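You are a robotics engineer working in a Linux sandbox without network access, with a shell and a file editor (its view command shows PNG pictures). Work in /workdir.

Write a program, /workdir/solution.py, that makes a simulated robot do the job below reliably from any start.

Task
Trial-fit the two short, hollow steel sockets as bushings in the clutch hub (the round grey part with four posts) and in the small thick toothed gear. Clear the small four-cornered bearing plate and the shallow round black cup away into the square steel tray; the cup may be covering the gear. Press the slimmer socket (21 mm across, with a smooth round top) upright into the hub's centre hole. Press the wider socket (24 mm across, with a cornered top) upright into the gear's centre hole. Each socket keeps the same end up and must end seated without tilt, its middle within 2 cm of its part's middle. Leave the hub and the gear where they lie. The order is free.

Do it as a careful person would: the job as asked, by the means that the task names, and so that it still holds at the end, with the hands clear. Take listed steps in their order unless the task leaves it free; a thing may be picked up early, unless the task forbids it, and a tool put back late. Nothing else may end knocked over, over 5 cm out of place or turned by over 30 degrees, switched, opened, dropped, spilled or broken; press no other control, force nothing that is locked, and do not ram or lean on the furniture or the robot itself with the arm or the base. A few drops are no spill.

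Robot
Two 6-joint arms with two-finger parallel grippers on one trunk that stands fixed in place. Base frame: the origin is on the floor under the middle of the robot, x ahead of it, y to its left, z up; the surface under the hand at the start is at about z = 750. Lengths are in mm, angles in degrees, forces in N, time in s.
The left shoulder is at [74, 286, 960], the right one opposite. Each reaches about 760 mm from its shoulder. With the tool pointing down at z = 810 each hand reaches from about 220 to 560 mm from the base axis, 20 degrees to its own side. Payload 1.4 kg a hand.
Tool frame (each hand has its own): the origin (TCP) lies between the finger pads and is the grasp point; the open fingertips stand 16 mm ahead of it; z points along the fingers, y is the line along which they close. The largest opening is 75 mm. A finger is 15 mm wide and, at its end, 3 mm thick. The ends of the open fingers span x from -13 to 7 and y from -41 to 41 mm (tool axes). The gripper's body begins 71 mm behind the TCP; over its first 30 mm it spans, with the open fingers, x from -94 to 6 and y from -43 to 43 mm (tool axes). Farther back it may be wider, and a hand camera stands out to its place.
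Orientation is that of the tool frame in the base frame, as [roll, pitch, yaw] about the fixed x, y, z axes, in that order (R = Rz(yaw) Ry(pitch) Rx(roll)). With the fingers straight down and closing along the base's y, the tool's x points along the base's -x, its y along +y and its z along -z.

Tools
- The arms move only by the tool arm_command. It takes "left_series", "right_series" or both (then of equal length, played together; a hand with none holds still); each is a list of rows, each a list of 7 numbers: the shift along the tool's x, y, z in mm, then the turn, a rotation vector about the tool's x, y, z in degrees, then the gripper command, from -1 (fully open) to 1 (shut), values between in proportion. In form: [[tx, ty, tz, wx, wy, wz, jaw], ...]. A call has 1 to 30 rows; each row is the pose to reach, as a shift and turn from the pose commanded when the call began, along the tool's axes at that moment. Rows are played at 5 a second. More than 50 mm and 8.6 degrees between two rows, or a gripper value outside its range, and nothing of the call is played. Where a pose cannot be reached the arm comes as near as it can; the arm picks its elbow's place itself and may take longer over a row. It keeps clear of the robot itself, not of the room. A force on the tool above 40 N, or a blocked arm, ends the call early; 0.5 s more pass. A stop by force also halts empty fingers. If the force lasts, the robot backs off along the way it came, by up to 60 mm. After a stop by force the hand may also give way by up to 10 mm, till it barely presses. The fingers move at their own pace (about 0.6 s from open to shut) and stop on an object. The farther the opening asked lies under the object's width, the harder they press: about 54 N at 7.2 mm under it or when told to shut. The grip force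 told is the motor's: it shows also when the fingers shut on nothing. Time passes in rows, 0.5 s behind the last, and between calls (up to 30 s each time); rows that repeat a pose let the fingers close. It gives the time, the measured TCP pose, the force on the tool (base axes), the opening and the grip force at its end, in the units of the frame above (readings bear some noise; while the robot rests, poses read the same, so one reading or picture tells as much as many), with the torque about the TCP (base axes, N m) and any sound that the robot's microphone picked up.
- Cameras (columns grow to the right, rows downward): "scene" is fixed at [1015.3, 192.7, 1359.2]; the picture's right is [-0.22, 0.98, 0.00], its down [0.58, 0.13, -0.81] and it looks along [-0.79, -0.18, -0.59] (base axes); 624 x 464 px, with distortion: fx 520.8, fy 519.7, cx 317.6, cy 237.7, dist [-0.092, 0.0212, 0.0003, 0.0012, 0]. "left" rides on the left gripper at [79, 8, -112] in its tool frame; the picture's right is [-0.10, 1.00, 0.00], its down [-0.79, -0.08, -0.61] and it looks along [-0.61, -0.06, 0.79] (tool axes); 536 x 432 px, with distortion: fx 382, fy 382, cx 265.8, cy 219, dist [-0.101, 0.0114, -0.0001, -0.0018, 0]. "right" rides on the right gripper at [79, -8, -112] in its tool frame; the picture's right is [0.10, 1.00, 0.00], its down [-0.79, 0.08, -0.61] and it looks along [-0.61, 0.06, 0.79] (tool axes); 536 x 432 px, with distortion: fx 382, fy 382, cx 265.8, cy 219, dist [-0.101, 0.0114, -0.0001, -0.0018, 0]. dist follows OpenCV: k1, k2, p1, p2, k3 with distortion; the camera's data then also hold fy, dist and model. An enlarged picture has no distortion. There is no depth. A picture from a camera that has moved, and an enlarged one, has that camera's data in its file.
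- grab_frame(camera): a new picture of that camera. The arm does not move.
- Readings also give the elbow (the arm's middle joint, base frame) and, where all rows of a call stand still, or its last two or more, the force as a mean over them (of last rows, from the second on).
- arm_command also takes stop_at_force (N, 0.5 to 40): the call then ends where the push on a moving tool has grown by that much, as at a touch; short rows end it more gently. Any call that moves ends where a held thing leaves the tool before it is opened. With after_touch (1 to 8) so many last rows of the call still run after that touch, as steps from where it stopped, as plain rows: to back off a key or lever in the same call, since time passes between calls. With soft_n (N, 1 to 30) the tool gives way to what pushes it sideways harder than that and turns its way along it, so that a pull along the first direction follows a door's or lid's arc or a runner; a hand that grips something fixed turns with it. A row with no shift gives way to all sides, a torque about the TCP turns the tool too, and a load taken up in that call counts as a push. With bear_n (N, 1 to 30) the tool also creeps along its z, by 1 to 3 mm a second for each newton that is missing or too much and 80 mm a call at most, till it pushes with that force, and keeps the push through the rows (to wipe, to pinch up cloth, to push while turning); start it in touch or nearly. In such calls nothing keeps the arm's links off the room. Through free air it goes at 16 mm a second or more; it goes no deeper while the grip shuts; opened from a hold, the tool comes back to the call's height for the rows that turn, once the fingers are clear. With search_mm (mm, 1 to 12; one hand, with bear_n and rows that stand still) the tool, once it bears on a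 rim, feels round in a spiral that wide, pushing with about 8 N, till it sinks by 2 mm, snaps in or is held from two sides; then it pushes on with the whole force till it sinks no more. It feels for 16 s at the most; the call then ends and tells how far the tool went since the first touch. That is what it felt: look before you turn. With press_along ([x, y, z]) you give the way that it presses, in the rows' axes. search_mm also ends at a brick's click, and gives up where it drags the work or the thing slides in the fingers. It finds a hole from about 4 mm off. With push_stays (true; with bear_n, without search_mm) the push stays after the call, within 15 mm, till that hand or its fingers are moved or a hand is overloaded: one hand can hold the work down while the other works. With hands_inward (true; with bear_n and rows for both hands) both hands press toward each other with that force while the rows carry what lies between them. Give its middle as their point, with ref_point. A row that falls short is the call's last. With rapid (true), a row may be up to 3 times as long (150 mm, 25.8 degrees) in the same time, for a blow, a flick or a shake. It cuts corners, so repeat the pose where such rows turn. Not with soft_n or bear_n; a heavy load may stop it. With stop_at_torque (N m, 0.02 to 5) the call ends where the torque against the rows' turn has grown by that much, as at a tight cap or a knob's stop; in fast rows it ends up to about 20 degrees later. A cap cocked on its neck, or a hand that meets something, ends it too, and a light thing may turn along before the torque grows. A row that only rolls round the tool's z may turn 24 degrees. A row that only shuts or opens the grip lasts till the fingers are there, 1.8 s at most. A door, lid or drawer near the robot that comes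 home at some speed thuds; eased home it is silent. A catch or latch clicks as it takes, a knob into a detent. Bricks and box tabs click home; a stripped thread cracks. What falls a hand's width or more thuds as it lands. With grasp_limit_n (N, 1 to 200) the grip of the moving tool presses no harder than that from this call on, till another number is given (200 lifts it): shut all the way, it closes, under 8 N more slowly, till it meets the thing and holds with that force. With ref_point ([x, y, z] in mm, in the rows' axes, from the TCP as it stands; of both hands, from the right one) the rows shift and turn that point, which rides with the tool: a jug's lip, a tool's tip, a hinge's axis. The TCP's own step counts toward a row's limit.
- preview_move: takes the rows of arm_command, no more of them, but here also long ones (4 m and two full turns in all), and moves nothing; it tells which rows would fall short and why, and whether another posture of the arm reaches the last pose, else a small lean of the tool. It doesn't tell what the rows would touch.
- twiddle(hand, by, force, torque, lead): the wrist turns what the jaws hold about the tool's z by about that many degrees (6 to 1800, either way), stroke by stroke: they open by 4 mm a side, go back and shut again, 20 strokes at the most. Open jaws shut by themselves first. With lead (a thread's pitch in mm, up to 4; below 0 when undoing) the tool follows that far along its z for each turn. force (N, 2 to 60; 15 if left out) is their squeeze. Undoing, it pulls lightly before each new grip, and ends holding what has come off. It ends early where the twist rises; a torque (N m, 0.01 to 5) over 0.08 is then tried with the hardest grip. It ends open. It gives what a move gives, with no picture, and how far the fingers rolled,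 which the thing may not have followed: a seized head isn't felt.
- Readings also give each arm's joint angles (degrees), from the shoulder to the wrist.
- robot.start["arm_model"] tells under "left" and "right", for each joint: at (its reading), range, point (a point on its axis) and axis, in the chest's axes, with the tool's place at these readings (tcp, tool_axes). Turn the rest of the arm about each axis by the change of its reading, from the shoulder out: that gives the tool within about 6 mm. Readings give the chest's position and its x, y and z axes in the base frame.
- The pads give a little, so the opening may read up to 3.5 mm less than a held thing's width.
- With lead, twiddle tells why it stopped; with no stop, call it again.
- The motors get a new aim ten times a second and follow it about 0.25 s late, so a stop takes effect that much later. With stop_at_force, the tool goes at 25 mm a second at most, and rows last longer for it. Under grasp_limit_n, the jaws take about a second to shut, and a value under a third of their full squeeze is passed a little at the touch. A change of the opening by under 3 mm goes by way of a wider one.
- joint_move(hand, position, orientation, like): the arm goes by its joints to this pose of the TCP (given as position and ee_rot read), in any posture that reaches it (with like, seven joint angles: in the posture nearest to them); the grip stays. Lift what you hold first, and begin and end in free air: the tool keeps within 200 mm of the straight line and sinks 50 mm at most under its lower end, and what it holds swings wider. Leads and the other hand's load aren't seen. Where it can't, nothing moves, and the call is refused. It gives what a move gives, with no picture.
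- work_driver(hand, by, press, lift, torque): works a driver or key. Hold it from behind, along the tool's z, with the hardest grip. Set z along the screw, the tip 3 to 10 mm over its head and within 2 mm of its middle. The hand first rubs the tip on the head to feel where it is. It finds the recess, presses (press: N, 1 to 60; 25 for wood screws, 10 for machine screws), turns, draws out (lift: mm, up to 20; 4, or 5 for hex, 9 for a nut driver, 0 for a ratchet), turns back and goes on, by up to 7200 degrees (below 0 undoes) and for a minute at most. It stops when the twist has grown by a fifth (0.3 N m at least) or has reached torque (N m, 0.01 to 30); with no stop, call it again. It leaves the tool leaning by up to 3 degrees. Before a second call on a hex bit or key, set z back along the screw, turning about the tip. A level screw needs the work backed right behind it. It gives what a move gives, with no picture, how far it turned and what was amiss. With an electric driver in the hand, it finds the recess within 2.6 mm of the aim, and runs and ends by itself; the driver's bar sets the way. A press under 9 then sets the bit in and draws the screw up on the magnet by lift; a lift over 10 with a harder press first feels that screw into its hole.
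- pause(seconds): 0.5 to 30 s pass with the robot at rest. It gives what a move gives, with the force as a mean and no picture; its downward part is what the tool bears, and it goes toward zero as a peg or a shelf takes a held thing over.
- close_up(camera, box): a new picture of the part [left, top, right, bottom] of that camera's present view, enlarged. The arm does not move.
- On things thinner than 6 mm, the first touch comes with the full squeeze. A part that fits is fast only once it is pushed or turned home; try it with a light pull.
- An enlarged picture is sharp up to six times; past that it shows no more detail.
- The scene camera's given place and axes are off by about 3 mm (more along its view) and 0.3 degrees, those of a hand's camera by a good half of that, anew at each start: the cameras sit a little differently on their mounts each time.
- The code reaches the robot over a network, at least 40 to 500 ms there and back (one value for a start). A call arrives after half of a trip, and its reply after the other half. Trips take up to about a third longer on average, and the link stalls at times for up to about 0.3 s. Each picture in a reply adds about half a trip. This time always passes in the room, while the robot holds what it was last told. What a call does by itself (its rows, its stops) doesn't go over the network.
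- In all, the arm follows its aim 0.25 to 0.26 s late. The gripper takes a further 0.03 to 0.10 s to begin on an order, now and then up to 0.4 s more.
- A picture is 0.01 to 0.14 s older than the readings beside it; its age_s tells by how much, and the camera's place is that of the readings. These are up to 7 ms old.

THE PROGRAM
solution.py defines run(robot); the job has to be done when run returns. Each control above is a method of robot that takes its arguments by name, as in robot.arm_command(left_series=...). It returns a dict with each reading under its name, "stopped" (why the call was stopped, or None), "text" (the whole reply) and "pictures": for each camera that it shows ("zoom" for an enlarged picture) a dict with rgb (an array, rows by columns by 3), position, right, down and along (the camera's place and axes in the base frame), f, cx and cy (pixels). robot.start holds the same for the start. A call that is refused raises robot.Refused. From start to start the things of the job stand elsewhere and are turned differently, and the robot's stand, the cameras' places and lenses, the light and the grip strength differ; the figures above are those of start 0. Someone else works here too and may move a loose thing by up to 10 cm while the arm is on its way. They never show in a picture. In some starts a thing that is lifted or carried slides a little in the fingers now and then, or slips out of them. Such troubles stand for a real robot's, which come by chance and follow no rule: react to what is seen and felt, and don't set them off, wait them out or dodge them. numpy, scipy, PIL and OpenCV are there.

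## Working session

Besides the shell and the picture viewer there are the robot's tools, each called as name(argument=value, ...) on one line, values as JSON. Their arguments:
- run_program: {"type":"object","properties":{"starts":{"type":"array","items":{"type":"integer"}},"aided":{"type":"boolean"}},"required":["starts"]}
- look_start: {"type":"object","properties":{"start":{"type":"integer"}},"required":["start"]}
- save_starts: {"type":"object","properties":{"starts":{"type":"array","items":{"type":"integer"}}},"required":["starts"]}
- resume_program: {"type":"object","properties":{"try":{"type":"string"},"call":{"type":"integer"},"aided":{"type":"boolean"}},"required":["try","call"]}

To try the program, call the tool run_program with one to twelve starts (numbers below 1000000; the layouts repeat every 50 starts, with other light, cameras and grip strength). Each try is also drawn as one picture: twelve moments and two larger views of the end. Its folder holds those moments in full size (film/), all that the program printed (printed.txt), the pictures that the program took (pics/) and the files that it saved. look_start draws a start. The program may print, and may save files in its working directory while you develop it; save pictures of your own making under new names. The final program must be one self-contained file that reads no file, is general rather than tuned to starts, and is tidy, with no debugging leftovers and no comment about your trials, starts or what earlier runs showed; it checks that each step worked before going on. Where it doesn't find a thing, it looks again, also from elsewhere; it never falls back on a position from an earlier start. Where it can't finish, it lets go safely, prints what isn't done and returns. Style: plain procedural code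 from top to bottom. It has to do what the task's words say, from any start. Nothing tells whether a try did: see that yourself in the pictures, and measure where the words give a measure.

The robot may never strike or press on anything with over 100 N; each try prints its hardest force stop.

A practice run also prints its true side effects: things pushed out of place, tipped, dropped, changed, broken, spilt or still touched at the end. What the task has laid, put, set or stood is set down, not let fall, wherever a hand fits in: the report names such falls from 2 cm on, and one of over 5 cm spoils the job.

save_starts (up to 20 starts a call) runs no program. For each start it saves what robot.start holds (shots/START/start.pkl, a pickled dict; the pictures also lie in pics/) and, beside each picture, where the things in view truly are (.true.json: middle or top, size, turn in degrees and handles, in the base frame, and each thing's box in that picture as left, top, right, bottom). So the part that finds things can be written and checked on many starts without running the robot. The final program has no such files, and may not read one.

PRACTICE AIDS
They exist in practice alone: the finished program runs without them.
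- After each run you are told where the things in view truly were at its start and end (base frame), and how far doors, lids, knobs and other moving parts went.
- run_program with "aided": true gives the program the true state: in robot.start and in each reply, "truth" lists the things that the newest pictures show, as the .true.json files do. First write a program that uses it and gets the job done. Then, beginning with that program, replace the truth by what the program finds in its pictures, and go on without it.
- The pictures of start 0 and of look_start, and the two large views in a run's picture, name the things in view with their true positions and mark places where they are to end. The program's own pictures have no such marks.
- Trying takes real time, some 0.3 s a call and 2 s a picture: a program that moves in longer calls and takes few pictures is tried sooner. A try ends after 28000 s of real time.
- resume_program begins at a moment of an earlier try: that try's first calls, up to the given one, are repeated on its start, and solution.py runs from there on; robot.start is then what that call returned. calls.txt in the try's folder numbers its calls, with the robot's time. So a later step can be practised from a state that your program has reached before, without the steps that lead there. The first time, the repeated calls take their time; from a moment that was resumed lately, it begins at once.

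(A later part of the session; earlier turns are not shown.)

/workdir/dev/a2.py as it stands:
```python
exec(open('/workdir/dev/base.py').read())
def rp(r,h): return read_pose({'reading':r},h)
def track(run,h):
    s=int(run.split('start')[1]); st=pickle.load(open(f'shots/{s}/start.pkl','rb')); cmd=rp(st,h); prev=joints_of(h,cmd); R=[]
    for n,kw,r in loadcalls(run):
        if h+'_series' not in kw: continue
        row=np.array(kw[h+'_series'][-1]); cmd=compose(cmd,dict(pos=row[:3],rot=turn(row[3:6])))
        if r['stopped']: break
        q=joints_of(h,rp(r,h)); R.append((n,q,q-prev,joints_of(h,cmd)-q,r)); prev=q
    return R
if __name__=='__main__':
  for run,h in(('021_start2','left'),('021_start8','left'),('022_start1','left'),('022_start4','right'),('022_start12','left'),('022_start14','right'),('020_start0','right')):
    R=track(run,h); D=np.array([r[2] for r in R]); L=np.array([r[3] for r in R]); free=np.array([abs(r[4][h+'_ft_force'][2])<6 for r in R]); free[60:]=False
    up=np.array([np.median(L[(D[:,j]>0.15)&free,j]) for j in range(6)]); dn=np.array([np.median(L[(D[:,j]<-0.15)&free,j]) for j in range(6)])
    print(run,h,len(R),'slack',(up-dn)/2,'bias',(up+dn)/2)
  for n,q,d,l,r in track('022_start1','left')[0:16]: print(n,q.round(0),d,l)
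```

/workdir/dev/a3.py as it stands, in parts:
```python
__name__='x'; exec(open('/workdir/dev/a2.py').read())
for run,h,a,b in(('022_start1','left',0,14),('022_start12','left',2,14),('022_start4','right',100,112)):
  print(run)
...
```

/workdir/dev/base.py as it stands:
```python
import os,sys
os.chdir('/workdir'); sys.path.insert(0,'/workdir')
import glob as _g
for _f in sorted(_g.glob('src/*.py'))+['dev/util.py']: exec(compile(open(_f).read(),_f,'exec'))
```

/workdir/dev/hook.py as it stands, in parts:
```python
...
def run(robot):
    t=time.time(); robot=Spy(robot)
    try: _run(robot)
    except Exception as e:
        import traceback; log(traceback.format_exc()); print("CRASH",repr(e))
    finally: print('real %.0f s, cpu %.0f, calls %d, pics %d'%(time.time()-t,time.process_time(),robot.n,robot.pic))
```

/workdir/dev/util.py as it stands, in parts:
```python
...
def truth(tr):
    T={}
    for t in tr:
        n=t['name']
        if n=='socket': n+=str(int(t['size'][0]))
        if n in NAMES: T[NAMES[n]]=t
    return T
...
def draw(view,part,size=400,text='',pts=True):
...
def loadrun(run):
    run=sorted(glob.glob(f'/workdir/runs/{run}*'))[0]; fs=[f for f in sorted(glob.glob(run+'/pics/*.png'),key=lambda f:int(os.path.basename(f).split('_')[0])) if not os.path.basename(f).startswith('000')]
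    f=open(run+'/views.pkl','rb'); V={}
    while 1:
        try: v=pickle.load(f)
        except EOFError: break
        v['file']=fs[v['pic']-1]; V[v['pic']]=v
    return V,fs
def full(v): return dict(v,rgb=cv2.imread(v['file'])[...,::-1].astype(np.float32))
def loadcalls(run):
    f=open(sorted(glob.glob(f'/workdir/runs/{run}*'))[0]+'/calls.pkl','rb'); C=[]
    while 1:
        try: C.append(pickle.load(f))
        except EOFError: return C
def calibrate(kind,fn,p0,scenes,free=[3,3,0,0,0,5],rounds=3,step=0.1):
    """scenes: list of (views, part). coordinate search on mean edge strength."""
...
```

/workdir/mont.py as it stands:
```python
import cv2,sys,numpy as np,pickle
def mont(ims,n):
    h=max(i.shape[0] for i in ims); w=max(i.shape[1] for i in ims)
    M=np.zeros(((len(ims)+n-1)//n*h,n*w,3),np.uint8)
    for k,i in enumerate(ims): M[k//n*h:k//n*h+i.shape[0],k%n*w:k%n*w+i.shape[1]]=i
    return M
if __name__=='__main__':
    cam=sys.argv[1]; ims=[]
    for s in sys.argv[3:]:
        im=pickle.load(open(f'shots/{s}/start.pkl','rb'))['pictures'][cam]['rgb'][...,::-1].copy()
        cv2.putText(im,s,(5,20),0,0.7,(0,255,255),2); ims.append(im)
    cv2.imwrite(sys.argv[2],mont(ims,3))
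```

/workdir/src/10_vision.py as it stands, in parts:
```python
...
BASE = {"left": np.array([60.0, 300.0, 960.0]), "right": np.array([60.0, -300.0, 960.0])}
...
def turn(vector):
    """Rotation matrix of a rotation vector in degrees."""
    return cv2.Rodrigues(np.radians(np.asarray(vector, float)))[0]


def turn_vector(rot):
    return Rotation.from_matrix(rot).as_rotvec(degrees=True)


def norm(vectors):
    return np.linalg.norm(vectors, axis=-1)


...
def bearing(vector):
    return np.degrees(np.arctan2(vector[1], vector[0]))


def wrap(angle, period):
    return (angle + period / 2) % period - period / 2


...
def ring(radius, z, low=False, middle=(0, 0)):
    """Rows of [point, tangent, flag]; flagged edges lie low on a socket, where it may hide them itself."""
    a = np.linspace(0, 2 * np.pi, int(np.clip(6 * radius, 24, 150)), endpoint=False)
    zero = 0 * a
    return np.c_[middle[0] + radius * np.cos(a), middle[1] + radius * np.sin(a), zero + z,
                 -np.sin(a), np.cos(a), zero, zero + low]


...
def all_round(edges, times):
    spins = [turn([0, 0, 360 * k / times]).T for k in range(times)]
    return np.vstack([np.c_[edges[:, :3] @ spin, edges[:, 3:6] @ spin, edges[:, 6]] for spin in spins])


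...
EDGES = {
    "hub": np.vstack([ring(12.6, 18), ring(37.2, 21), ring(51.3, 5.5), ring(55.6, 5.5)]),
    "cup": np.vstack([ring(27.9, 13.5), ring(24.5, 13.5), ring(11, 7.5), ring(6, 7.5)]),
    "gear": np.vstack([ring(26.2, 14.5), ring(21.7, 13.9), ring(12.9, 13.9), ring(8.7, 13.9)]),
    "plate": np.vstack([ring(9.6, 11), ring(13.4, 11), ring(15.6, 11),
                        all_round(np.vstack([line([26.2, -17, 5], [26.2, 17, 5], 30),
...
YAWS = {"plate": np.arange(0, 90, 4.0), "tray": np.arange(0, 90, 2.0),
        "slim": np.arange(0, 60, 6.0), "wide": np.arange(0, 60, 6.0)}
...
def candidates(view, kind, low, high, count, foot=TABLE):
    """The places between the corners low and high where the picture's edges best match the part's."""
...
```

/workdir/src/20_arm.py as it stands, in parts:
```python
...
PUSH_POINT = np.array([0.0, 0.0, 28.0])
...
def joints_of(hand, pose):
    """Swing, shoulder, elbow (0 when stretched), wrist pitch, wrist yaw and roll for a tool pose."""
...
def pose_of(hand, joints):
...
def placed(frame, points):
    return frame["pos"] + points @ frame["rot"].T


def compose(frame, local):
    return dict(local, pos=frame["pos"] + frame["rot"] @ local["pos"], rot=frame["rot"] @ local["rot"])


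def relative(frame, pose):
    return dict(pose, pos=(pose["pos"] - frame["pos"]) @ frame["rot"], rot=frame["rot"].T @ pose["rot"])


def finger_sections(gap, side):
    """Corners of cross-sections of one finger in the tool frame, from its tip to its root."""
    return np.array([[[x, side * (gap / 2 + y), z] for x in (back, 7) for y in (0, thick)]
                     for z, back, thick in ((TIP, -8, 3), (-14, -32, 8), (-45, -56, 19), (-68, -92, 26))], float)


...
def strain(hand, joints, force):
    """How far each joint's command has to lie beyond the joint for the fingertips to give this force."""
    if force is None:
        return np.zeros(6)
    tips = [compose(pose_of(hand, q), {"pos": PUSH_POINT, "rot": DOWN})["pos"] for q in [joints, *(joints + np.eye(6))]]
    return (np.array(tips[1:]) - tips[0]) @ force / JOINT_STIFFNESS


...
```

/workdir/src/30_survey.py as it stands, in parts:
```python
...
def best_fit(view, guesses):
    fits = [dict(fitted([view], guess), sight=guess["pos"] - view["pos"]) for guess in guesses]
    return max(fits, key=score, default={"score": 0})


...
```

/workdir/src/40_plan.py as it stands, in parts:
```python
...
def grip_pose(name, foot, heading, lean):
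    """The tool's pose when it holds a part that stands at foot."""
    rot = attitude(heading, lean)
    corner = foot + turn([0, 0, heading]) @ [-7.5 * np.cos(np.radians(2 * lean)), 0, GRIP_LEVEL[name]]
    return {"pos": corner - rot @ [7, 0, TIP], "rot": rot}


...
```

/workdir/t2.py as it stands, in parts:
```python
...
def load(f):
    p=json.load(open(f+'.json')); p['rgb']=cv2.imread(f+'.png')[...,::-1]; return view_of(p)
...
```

```bash
cd /workdir && cat > /tmp/b.py <<'E'
__name__='x'
exec(open('/workdir/dev/a2.py').read())
for run,h in(('025_start1','right'),('024_start1','left'),('021_start8','left'),('021_start2','left'),('024_start4','right')):
    s=int(run.split('start')[1]); st=pickle.load(open(f'shots/{s}/start.pkl','rb')); cmd=rp(st,h); mx=np.zeros(6); md=0; ma=0
    for n,kw,r in loadcalls(run):
        if h+'_series' not in kw: continue
        q=joints_of(h,rp(r,h)); c0=cmd
        if r['stopped']: print(run,'max before',mx,md,ma,r['stopped'])
        for i,row in enumerate(np.array(kw[h+'_series'])):
            cmd=compose(c0,dict(pos=row[:3],rot=turn(row[3:6]))); e=relative(rp(r,h),cmd)
            if r['stopped']: print('   ',i+1,joints_of(h,cmd)-q,norm(e['pos']).round(),norm(turn_vector(e['rot'])).round(1))
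        mx=np.maximum(mx,abs(joints_of(h,cmd)-q)); md=max(md,norm(e['pos']).round()); ma=max(ma,norm(turn_vector(e['rot'])).round(1))
        if r['stopped']: cmd=rp(r,h); mx*=0; md=ma=0
    print(run,'end',mx,md,ma)
E
python /tmp/b.py | sed 's/np.float64//g' | cut -c1-200
```

```text
025_start1 max before [0.16 9.59 5.04 4.29 0.34 0.2 ] 141.0 18.9 stopped in row 3 (right hand): the arm was blocked (hand on something outside); the commanded pose is now the measured one
    1 [ 0.08 12.    3.94  6.62  0.29  0.01] 162.0 22.6
    2 [ 0.12 12.09  4.74  6.57  0.35 -0.  ] 168.0 23.4
    3 [ 0.15 12.19  5.53  6.53  0.41 -0.02] 174.0 24.2
025_start1 max before [0.19 6.98 3.64 4.3  0.24 0.42] 104.0 13.9 stopped in row 5 (right hand): the arm was blocked (hand on something outside); the commanded pose is now the measured one
    1 [-0.18  8.46  3.74  4.49 -0.22  0.26] 122.0 16.7
    2 [-0.19  9.09  4.    5.18 -0.23  0.28] 132.0 18.3
    3 [-0.2   9.72  4.26  5.87 -0.24  0.3 ] 141.0 19.9
    4 [-0.21 10.35  4.53  6.55 -0.24  0.31] 151.0 21.4
    5 [-0.22 10.97  4.79  7.24 -0.25  0.33] 160.0 23.0
025_start1 end [0.25 2.69 0.41 0.67 0.32 0.11] 25.0 3.0
024_start1 max before [0.33 1.54 1.48 2.15 0.89 0.71] 18.0 3.3 stopped in row 11 (left hand): the arm was blocked; the commanded pose is now the measured one
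    1 [ 0.18  0.65  1.71  2.26  1.59 -0.49] 28.0 4.8
    2 [ 0.23  1.45  2.09  3.31  1.87 -0.34] 41.0 7.0
    3 [ 0.27  2.25  2.46  4.36  2.16 -0.19] 54.0 9.3
    4 [ 0.32  3.06  2.84  5.4   2.44 -0.13] 68.0 11.5
    5 [ 0.36  3.86  3.21  6.45  2.72 -0.07] 81.0 13.8
    6 [ 0.41  4.67  3.58  7.49  3.01 -0.01] 94.0 16.1
    7 [0.45 5.48 3.95 8.54 3.29 0.05] 106.0 18.3
    8 [0.5  6.14 4.31 9.59 3.57 0.11] 118.0 20.4
    9 [ 0.54  6.79  4.66 10.65  3.86  0.17] 129.0 22.5
    10 [ 0.58  7.44  5.02 11.7   4.14  0.23] 140.0 24.6
    11 [ 0.63  8.1   5.37 12.76  4.42  0.29] 151.0 26.7
024_start1 end [0. 0. 0. 0. 0. 0.] 0 0
021_start8 max before [1.22 2.97 2.42 5.48 3.46 1.07] 64.0 10.0 stopped in row 13 (left hand): the arm was blocked; the commanded pose is now the measured one
    1 [-0.87 -1.33  8.7  -4.01 -0.42 -2.89] 44.0 5.5
    2 [-0.85 -0.55  8.41 -2.13 -0.93 -2.56] 56.0 7.3
    3 [-0.84  0.22  8.1  -0.25 -1.45 -2.23] 68.0 9.4
    4 [-0.82  1.    7.79  1.64 -1.97 -1.9 ] 79.0 11.5
    5 [-0.8   1.79  7.47  3.52 -2.48 -1.58] 91.0 13.7
    6 [-0.79  2.58  7.15  5.4  -3.01 -1.25] 102.0 16.0
    7 [-0.77  3.38  6.81  7.28 -3.53 -0.93] 114.0 18.2
    8 [-0.75  4.19  6.47  9.17 -4.06 -0.61] 125.0 20.5
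    9 [-0.73  4.99  6.12 11.05 -4.58 -0.29] 136.0 22.8
    10 [-0.71  5.81  5.76 12.94 -5.11  0.03] 146.0 25.1
    11 [-0.69  6.63  5.4  14.83 -5.65  0.34] 157.0 27.4
    12 [-0.68  7.46  5.02 16.72 -6.18  0.65] 167.0 29.7
    13 [-0.66  8.29  4.64 18.61 -6.72  0.96] 178.0 32.1
021_start8 end [2.71 3.78 6.34 4.51 3.09 1.7 ] 30.0 5.1
021_start2 end [0.94 5.3  4.1  7.29 3.76 2.08] 83.0 16.1
024_start4 end [242.72  57.82  75.47  61.46   7.64  17.93] 763.0 104.2
```

```bash
cd /workdir && cat > /tmp/b.py <<'E'
exec(open('/workdir/dev/base.py').read())
R=[]
for s in range(40):
    T={}
    for f in glob.glob(f'shots/{s}/pics/*.true.json'):
        j=json.load(open(f)); T.update(truth(j if isinstance(j,list) else j.get('things',j.get('truth'))))
    d=lambda n,h:int(norm((np.array(T[n]['centre'])-BASE[h])[:2])) if n in T else 0
    R.append((s,d('hub','left'),d('hub','right'),d('slim','left'),d('slim','right'),d('gear','left'),d('gear','right'),d('wide','left'),d('wide','right')))
for r in sorted(R,key=lambda r:-min(r[1:3]))[:16]: print(r)
print([r[0] for r in sorted(R,key=lambda r:-min(r[5:7]))[:8]],max(min(r[5:7]) for r in R))
for r in(573,545,480):
  for lean in(6,12,18,24,30,36):
    g=grip_pose('slim',BASE['right']*[1,1,0]+[r,0,765],0,lean); q=joints_of('right',g); PUSH_POINT=relative(g,dict(pos=BASE['right']*[1,1,0]+[r,0,765],rot=np.eye(3)))['pos']
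    print(r,lean,q.round(),[max(N for N in range(1,60) if norm(pose_of('right',q+strain('right',q,np.array([f*N,0,-N])))['pos']-g['pos'])<140) if q[2]>1 else 0 for f in(-0.1,0,0.1,0.2,0.3)],PUSH_POINT)
E
python /tmp/b.py
```

```text
(8, 590, 629, 493, 580, 608, 488, 676, 408)
(4, 593, 573, 534, 486, 609, 423, 588, 275)
(21, 593, 573, 464, 440, 609, 423, 708, 338)
(27, 593, 573, 492, 324, 609, 423, 541, 314)
(29, 593, 573, 380, 412, 609, 423, 574, 340)
(38, 593, 573, 567, 440, 609, 423, 544, 376)
(23, 568, 599, 460, 562, 572, 442, 606, 290)
(28, 568, 599, 427, 530, 572, 442, 600, 393)
(30, 568, 599, 526, 465, 572, 442, 681, 395)
(1, 546, 628, 436, 592, 538, 466, 516, 354)
(7, 546, 628, 306, 576, 538, 466, 642, 507)
(19, 546, 628, 403, 443, 538, 466, 607, 440)
(3, 538, 541, 449, 462, 608, 488, 649, 363)
(10, 552, 530, 495, 327, 578, 376, 740, 361)
(13, 555, 530, 512, 585, 609, 423, 538, 368)
(14, 552, 530, 450, 398, 578, 376, 710, 324)
[3, 8, 25, 39, 1, 7, 9, 11] 488
573 6 [ 0. 82.  0. 92.  0.  0.] [0, 0, 0, 0, 0] [ 1.59  0.   34.67]
573 12 [ 0. 81.  0. 87.  0.  0.] [0, 0, 0, 0, 0] [ 4.04  0.   35.03]
573 18 [ 0. 81.  0. 81.  0.  0.] [0, 0, 0, 0, 0] [ 6.79  0.   34.99]
573 24 [ 0. 65. 32. 59.  0.  0.] [20, 22, 25, 29, 33] [ 9.74  0.   34.49]
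573 30 [ 0. 58. 49. 44.  0.  0.] [18, 20, 22, 26, 30] [12.75  0.   33.46]
573 36 [ 0. 53. 61. 31.  0.  0.] [16, 18, 20, 23, 26] [15.71  0.   31.92]
545 6 [ 0. 81.  0. 93.  0.  0.] [0, 0, 0, 0, 0] [ 1.59  0.   34.67]
545 12 [ 0. 81.  0. 87.  0.  0.] [0, 0, 0, 0, 0] [ 4.04  0.   35.03]
545 18 [ 0. 64. 33. 65.  0.  0.] [24, 27, 30, 34, 39] [ 6.79  0.   34.99]
545 24 [ 0. 56. 50. 50.  0.  0.] [21, 24, 27, 31, 36] [ 9.74  0.   34.49]
545 30 [ 0. 51. 62. 37.  0.  0.] [19, 21, 24, 28, 33] [12.75  0.   33.46]
545 36 [ 0. 47. 72. 25.  0.  0.] [17, 19, 21, 24, 29] [15.71  0.   31.92]
480 6 [ 0. 60. 41. 73.  0.  0.] [35, 39, 43, 47, 48] [ 1.59  0.   34.67]
480 12 [ 0. 52. 55. 60.  0.  0.] [31, 36, 41, 47, 53] [ 4.04  0.   35.03]
480 18 [ 0. 46. 67. 49.  0.  0.] [27, 31, 37, 44, 53] [ 6.79  0.   34.99]
480 24 [ 0. 42. 77. 38.  0.  0.] [23, 27, 32, 39, 48] [ 9.74  0.   34.49]
480 30 [ 0. 38. 86. 27.  0.  0.] [21, 24, 28, 34, 42] [12.75  0.   33.46]
480 36 [ 0. 35. 94. 16.  0.  0.] [18, 21, 24, 29, 35] [15.71  0.   31.92]
```

```bash
cd /workdir && cat > /tmp/b.py <<'E'
exec(open('/workdir/dev/base.py').read())
I=[]
for run in ['024_start1/','021_start2','021_start8','022_start12','022_start14','022_start4']:
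    try: V,fs=loadrun(run.rstrip('/') if run[-1]!='/' else run)
    except Exception as e: print(run,e); continue
    L=[v for v in V.values() if 'sighted' in v['tag'] and any(h and h['kind']=='slim' for h in v['held'].values())]
    print(run,[v['pic'] for v in L])
    for v in L[:2]:
        im=(255*(cv2.imread(v['file'])/255.)**0.7).astype(np.uint8); cv2.putText(im,run+' %d'%v['pic'],(3,14),0,0.5,(0,255,255),1); I.append(cv2.resize(im,(536,432)))
I=I[:9]
while len(I)%3: I.append(I[0]*0)
cv2.imwrite('v/a.png',np.vstack([np.hstack(I[i:i+3]) for i in range(0,len(I),3)]))
E
python /tmp/b.py
```

```text
024_start1/ [Errno 20] Not a directory: '/workdir/runs/024_start1/calls.pkl/views.pkl'
021_start2 [380, 382, 407]
021_start8 [229, 233, 243, 288, 292, 298, 337, 342, 352]
022_start12 []
022_start14 []
022_start4 []
```

View /workdir/v/a.png

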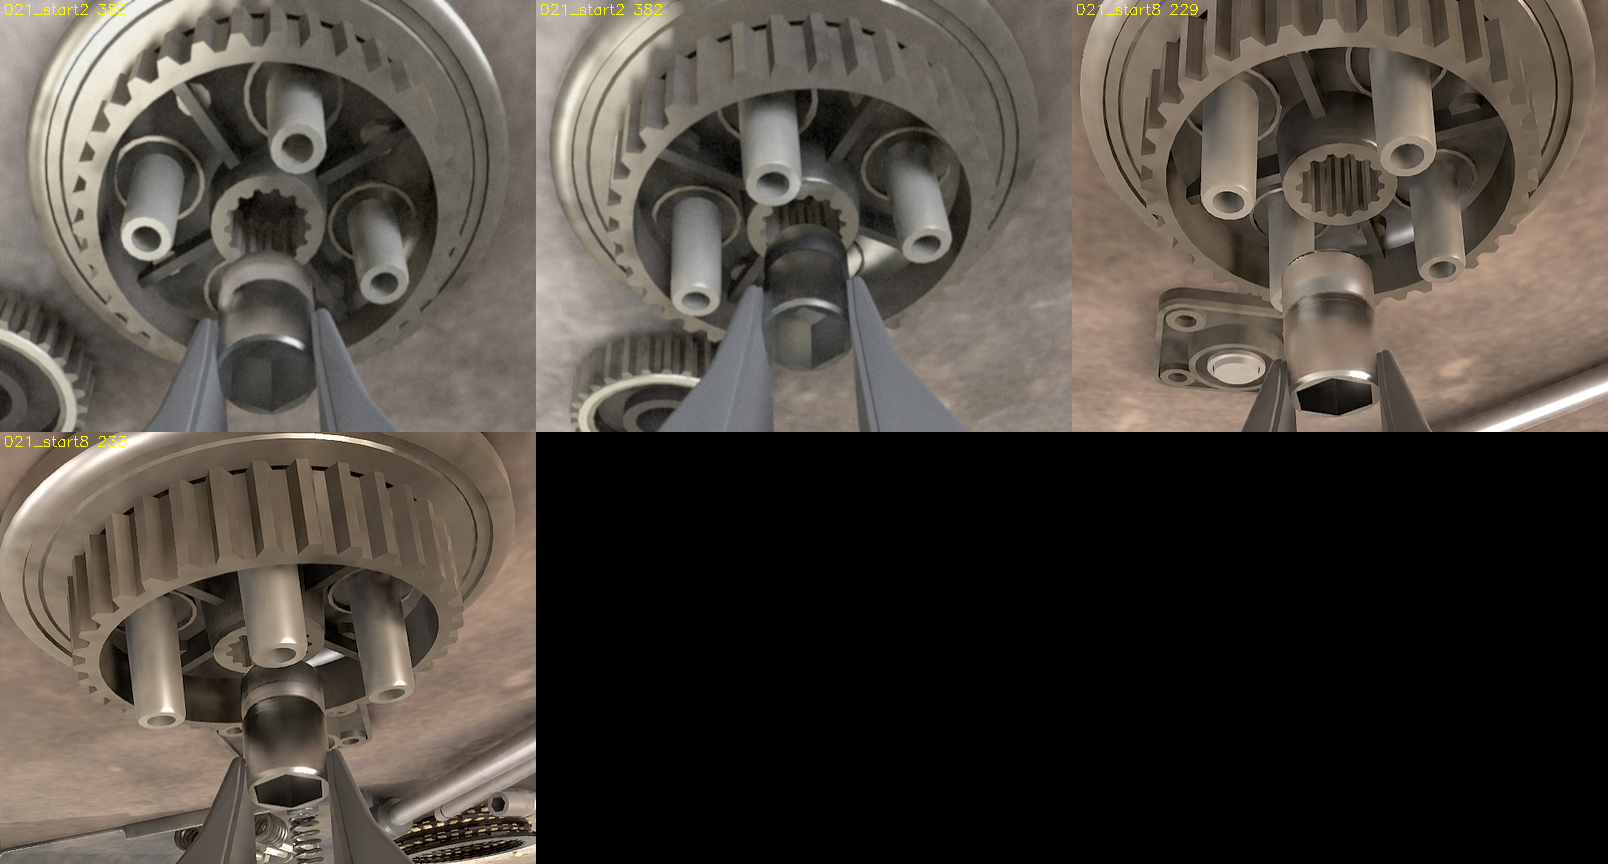

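```bash
cd /workdir && sed -i "s#run=sorted(glob.glob(f'/workdir/runs/{run}\*'))\[0\]#run=f'/workdir/runs/{run}'#; s#sorted(glob.glob(f'/workdir/runs/{run}\*'))\[0\]+#f'/workdir/runs/{run}'+#" dev/util.py && cat > /tmp/b.py <<'E'
exec(open('/workdir/dev/base.py').read())
for lean in range(0,49,6):
    g=grip_pose('slim',np.array([0,0,754.]),0,lean); S=finger_sections(17,1); P=np.vstack([np.linspace(a,b,60).reshape(-1,3) for a,b in zip(S,S[1:])]); P=placed(g,P); P=P[P[:,2]<782.5]; i=norm(P[:,:2]).argmax()
    print(lean,norm(P[i,:2]).round(1),P[i])
sc=[]
for run in ['024_start1','021_start2','021_start8']:
    V,fs=loadrun(run)
    L=[v for v in V.values() if 'sighted' in v['tag'] and any(h and h['kind']=='slim' for h in v['held'].values())]
    for v in L:
        f=full(v); p=v['parts']['hub']
        fn=lambda p:np.vstack([ring(p[0],18),ring(p[1],p[2]),all_round(np.vstack([ring(p[4],p[6],middle=(p[3],p[3])),ring(p[5],p[6],middle=(p[3],p[3]))]),4)])
        p0=[12.6,37.2,21,16.8,4.8,2.6,32]; EDGES['posts']=fn(p0); YAWS['posts']=np.arange(0,90,3.)
        b=best_fit(f,candidates(f,'posts',p['pos']-8,p['pos']+8,3)); print(run,v['pic'],b['pos']-p['pos'],round(b['score'],2),wrap(bearing(b['rot'][:,0])-v['truth']['hub']['yaw'],90).round(1))
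        if b['score']>0.35: sc.append(([f],b))
p=calibrate('posts',fn,p0,sc,rounds=4)
I=[draw(v[0],q,400,'%.2f'%q['score']) for v,q in sc][:8]
while len(I)%4: I.append(I[0]*0)
cv2.imwrite('v/a.png',np.vstack([np.hstack(I[i:i+4]) for i in range(0,len(I),4)]))
E
python /tmp/b.py
```

```text
0 20.5 [ 15.64  13.19 782.17]
6 18.4 [ 13.2   12.86 782.34]
12 16.9 [ 11.33  12.52 782.1 ]
18 16.3 [ -9.37  13.28 782.16]
24 16.4 [ -9.57  13.36 782.22]
30 16.5 [ -9.6   13.45 782.13]
36 16.8 [ -9.79  13.62 782.28]
42 17.0 [ -9.97  13.79 782.2 ]
48 17.6 [-10.55  14.04 782.21]
024_start1 178 [ 0.35 -0.12  0.  ] 0.61 -11.9
024_start1 180 [-0.09 -0.11  0.  ] 0.55 -11.0
021_start2 380 [ 0.18 -0.22  0.  ] 0.59 -10.4
021_start2 382 [-0.29 -0.19  0.  ] 0.53 -12.8
021_start2 407 [ 6.65 -1.23  0.  ] 0.37 -15.7
021_start8 229 [0.19 0.29 0.  ] 0.61 -11.0
021_start8 233 [-0.04 -0.31  0.  ] 0.61 -13.1
021_start8 243 [-0.04  0.24  0.  ] 0.64 -13.4
021_start8 288 [0.25 0.15 0.  ] 0.59 -10.7
021_start8 292 [-0.18 -0.06  0.  ] 0.62 -12.1
021_start8 298 [-5.39 -7.8   0.  ] 0.46 -11.7
021_start8 337 [0.36 0.29 0.  ] 0.62 -11.3
021_start8 342 [-0.27 -0.13  0.  ] 0.63 -12.4
021_start8 352 [-5.79 -0.98  0.  ] 0.46 3.6
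[12.5 37.2 20.9 17.6  4.   3.4 32. ] 0.454 [0.61 0.55 0.58 0.54 0.37 0.6  0.6  0.64 0.59 0.62 0.46 0.61 0.63 0.47]
[12.5 37.2 20.8 17.5  4.   4.  32. ] 0.481 [0.75 0.63 0.71 0.67 0.36 0.76 0.69 0.74 0.75 0.7  0.4  0.76 0.71 0.48]
[12.5 37.2 20.8 17.4  4.   4.  32. ] 0.487 [0.76 0.65 0.73 0.68 0.36 0.77 0.7  0.75 0.75 0.71 0.4  0.77 0.72 0.46]
[12.4 37.2 20.8 17.4  4.   4.  32. ] 0.489 [0.75 0.65 0.73 0.68 0.35 0.76 0.7  0.75 0.75 0.7  0.4  0.76 0.72 0.45]
```

View /workdir/v/a.png

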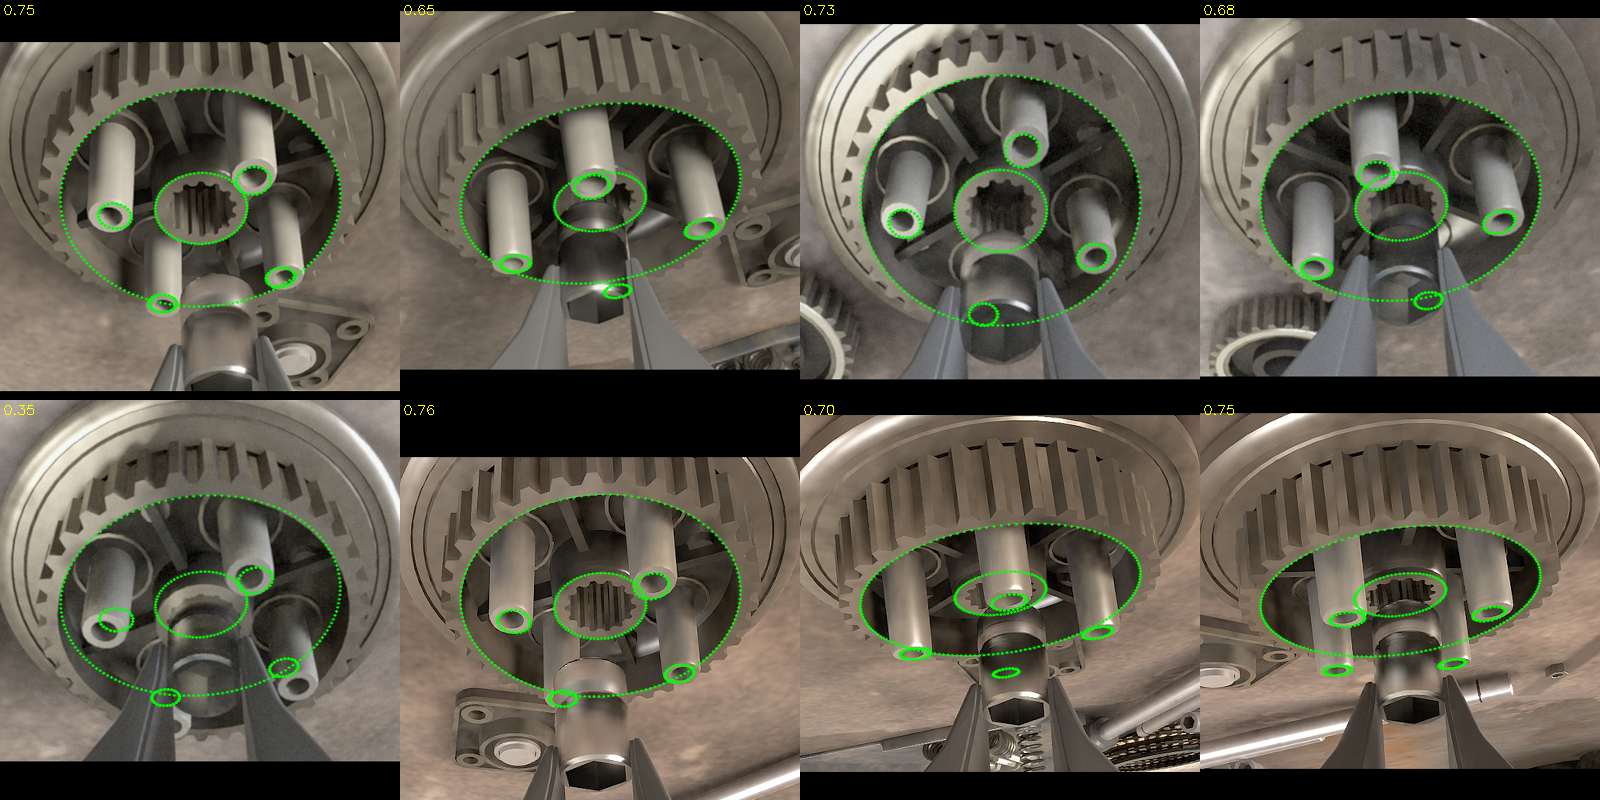

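```bash
cd /workdir && sed -i 's/p0=\[12.6,37.2,21,16.8,4.8,2.6,32\]/p0=[12.5,37.2,20.8,17.9,4.9,2.4,32]/; s/if b\[.score.\]>0.35/if b["score"]>0.55/' /tmp/b.py && python /tmp/b.py | tail -19
```

```text
48 17.6 [-10.55  14.04 782.21]
024_start1 178 [ 0.42 -0.1   0.  ] 0.75 -12.1
024_start1 180 [ 0.  -0.2  0. ] 0.6 -12.1
021_start2 380 [ 0.17 -0.08  0.  ] 0.71 -11.7
021_start2 382 [-0.28 -0.2   0.  ] 0.65 -11.8
021_start2 407 [ 6.8  -1.64  0.  ] 0.41 -10.9
021_start8 229 [0.12 0.26 0.  ] 0.71 -12.1
021_start8 233 [ 0.09 -0.48  0.  ] 0.67 -11.8
021_start8 243 [0.12 0.37 0.  ] 0.74 -12.0
021_start8 288 [0.16 0.14 0.  ] 0.71 -12.1
021_start8 292 [-0.06 -0.19  0.  ] 0.67 -12.1
021_start8 298 [-3.37 -6.89  0.  ] 0.38 -12.6
021_start8 337 [0.27 0.3  0.  ] 0.72 -12.1
021_start8 342 [-0.2 -0.3  0. ] 0.67 -12.4
021_start8 352 [-4.21 -1.07  0.  ] 0.47 4.6
[12.5 37.2 20.9 18.2  4.9  3.1 31.9] 0.602 [0.75 0.6  0.71 0.65 0.71 0.67 0.74 0.71 0.67 0.73 0.67]
[12.5 37.2 20.8 18.1  4.9  3.1 31.8] 0.618 [0.82 0.66 0.75 0.7  0.78 0.7  0.77 0.77 0.7  0.79 0.71]
[12.5 37.2 20.8 18.1  4.9  3.1 31.8] 0.617 [0.82 0.66 0.75 0.7  0.79 0.71 0.77 0.78 0.71 0.79 0.71]
[12.5 37.2 20.8 18.1  4.9  3.1 31.8] 0.617 [0.82 0.66 0.75 0.7  0.79 0.71 0.77 0.78 0.71 0.79 0.71]
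```

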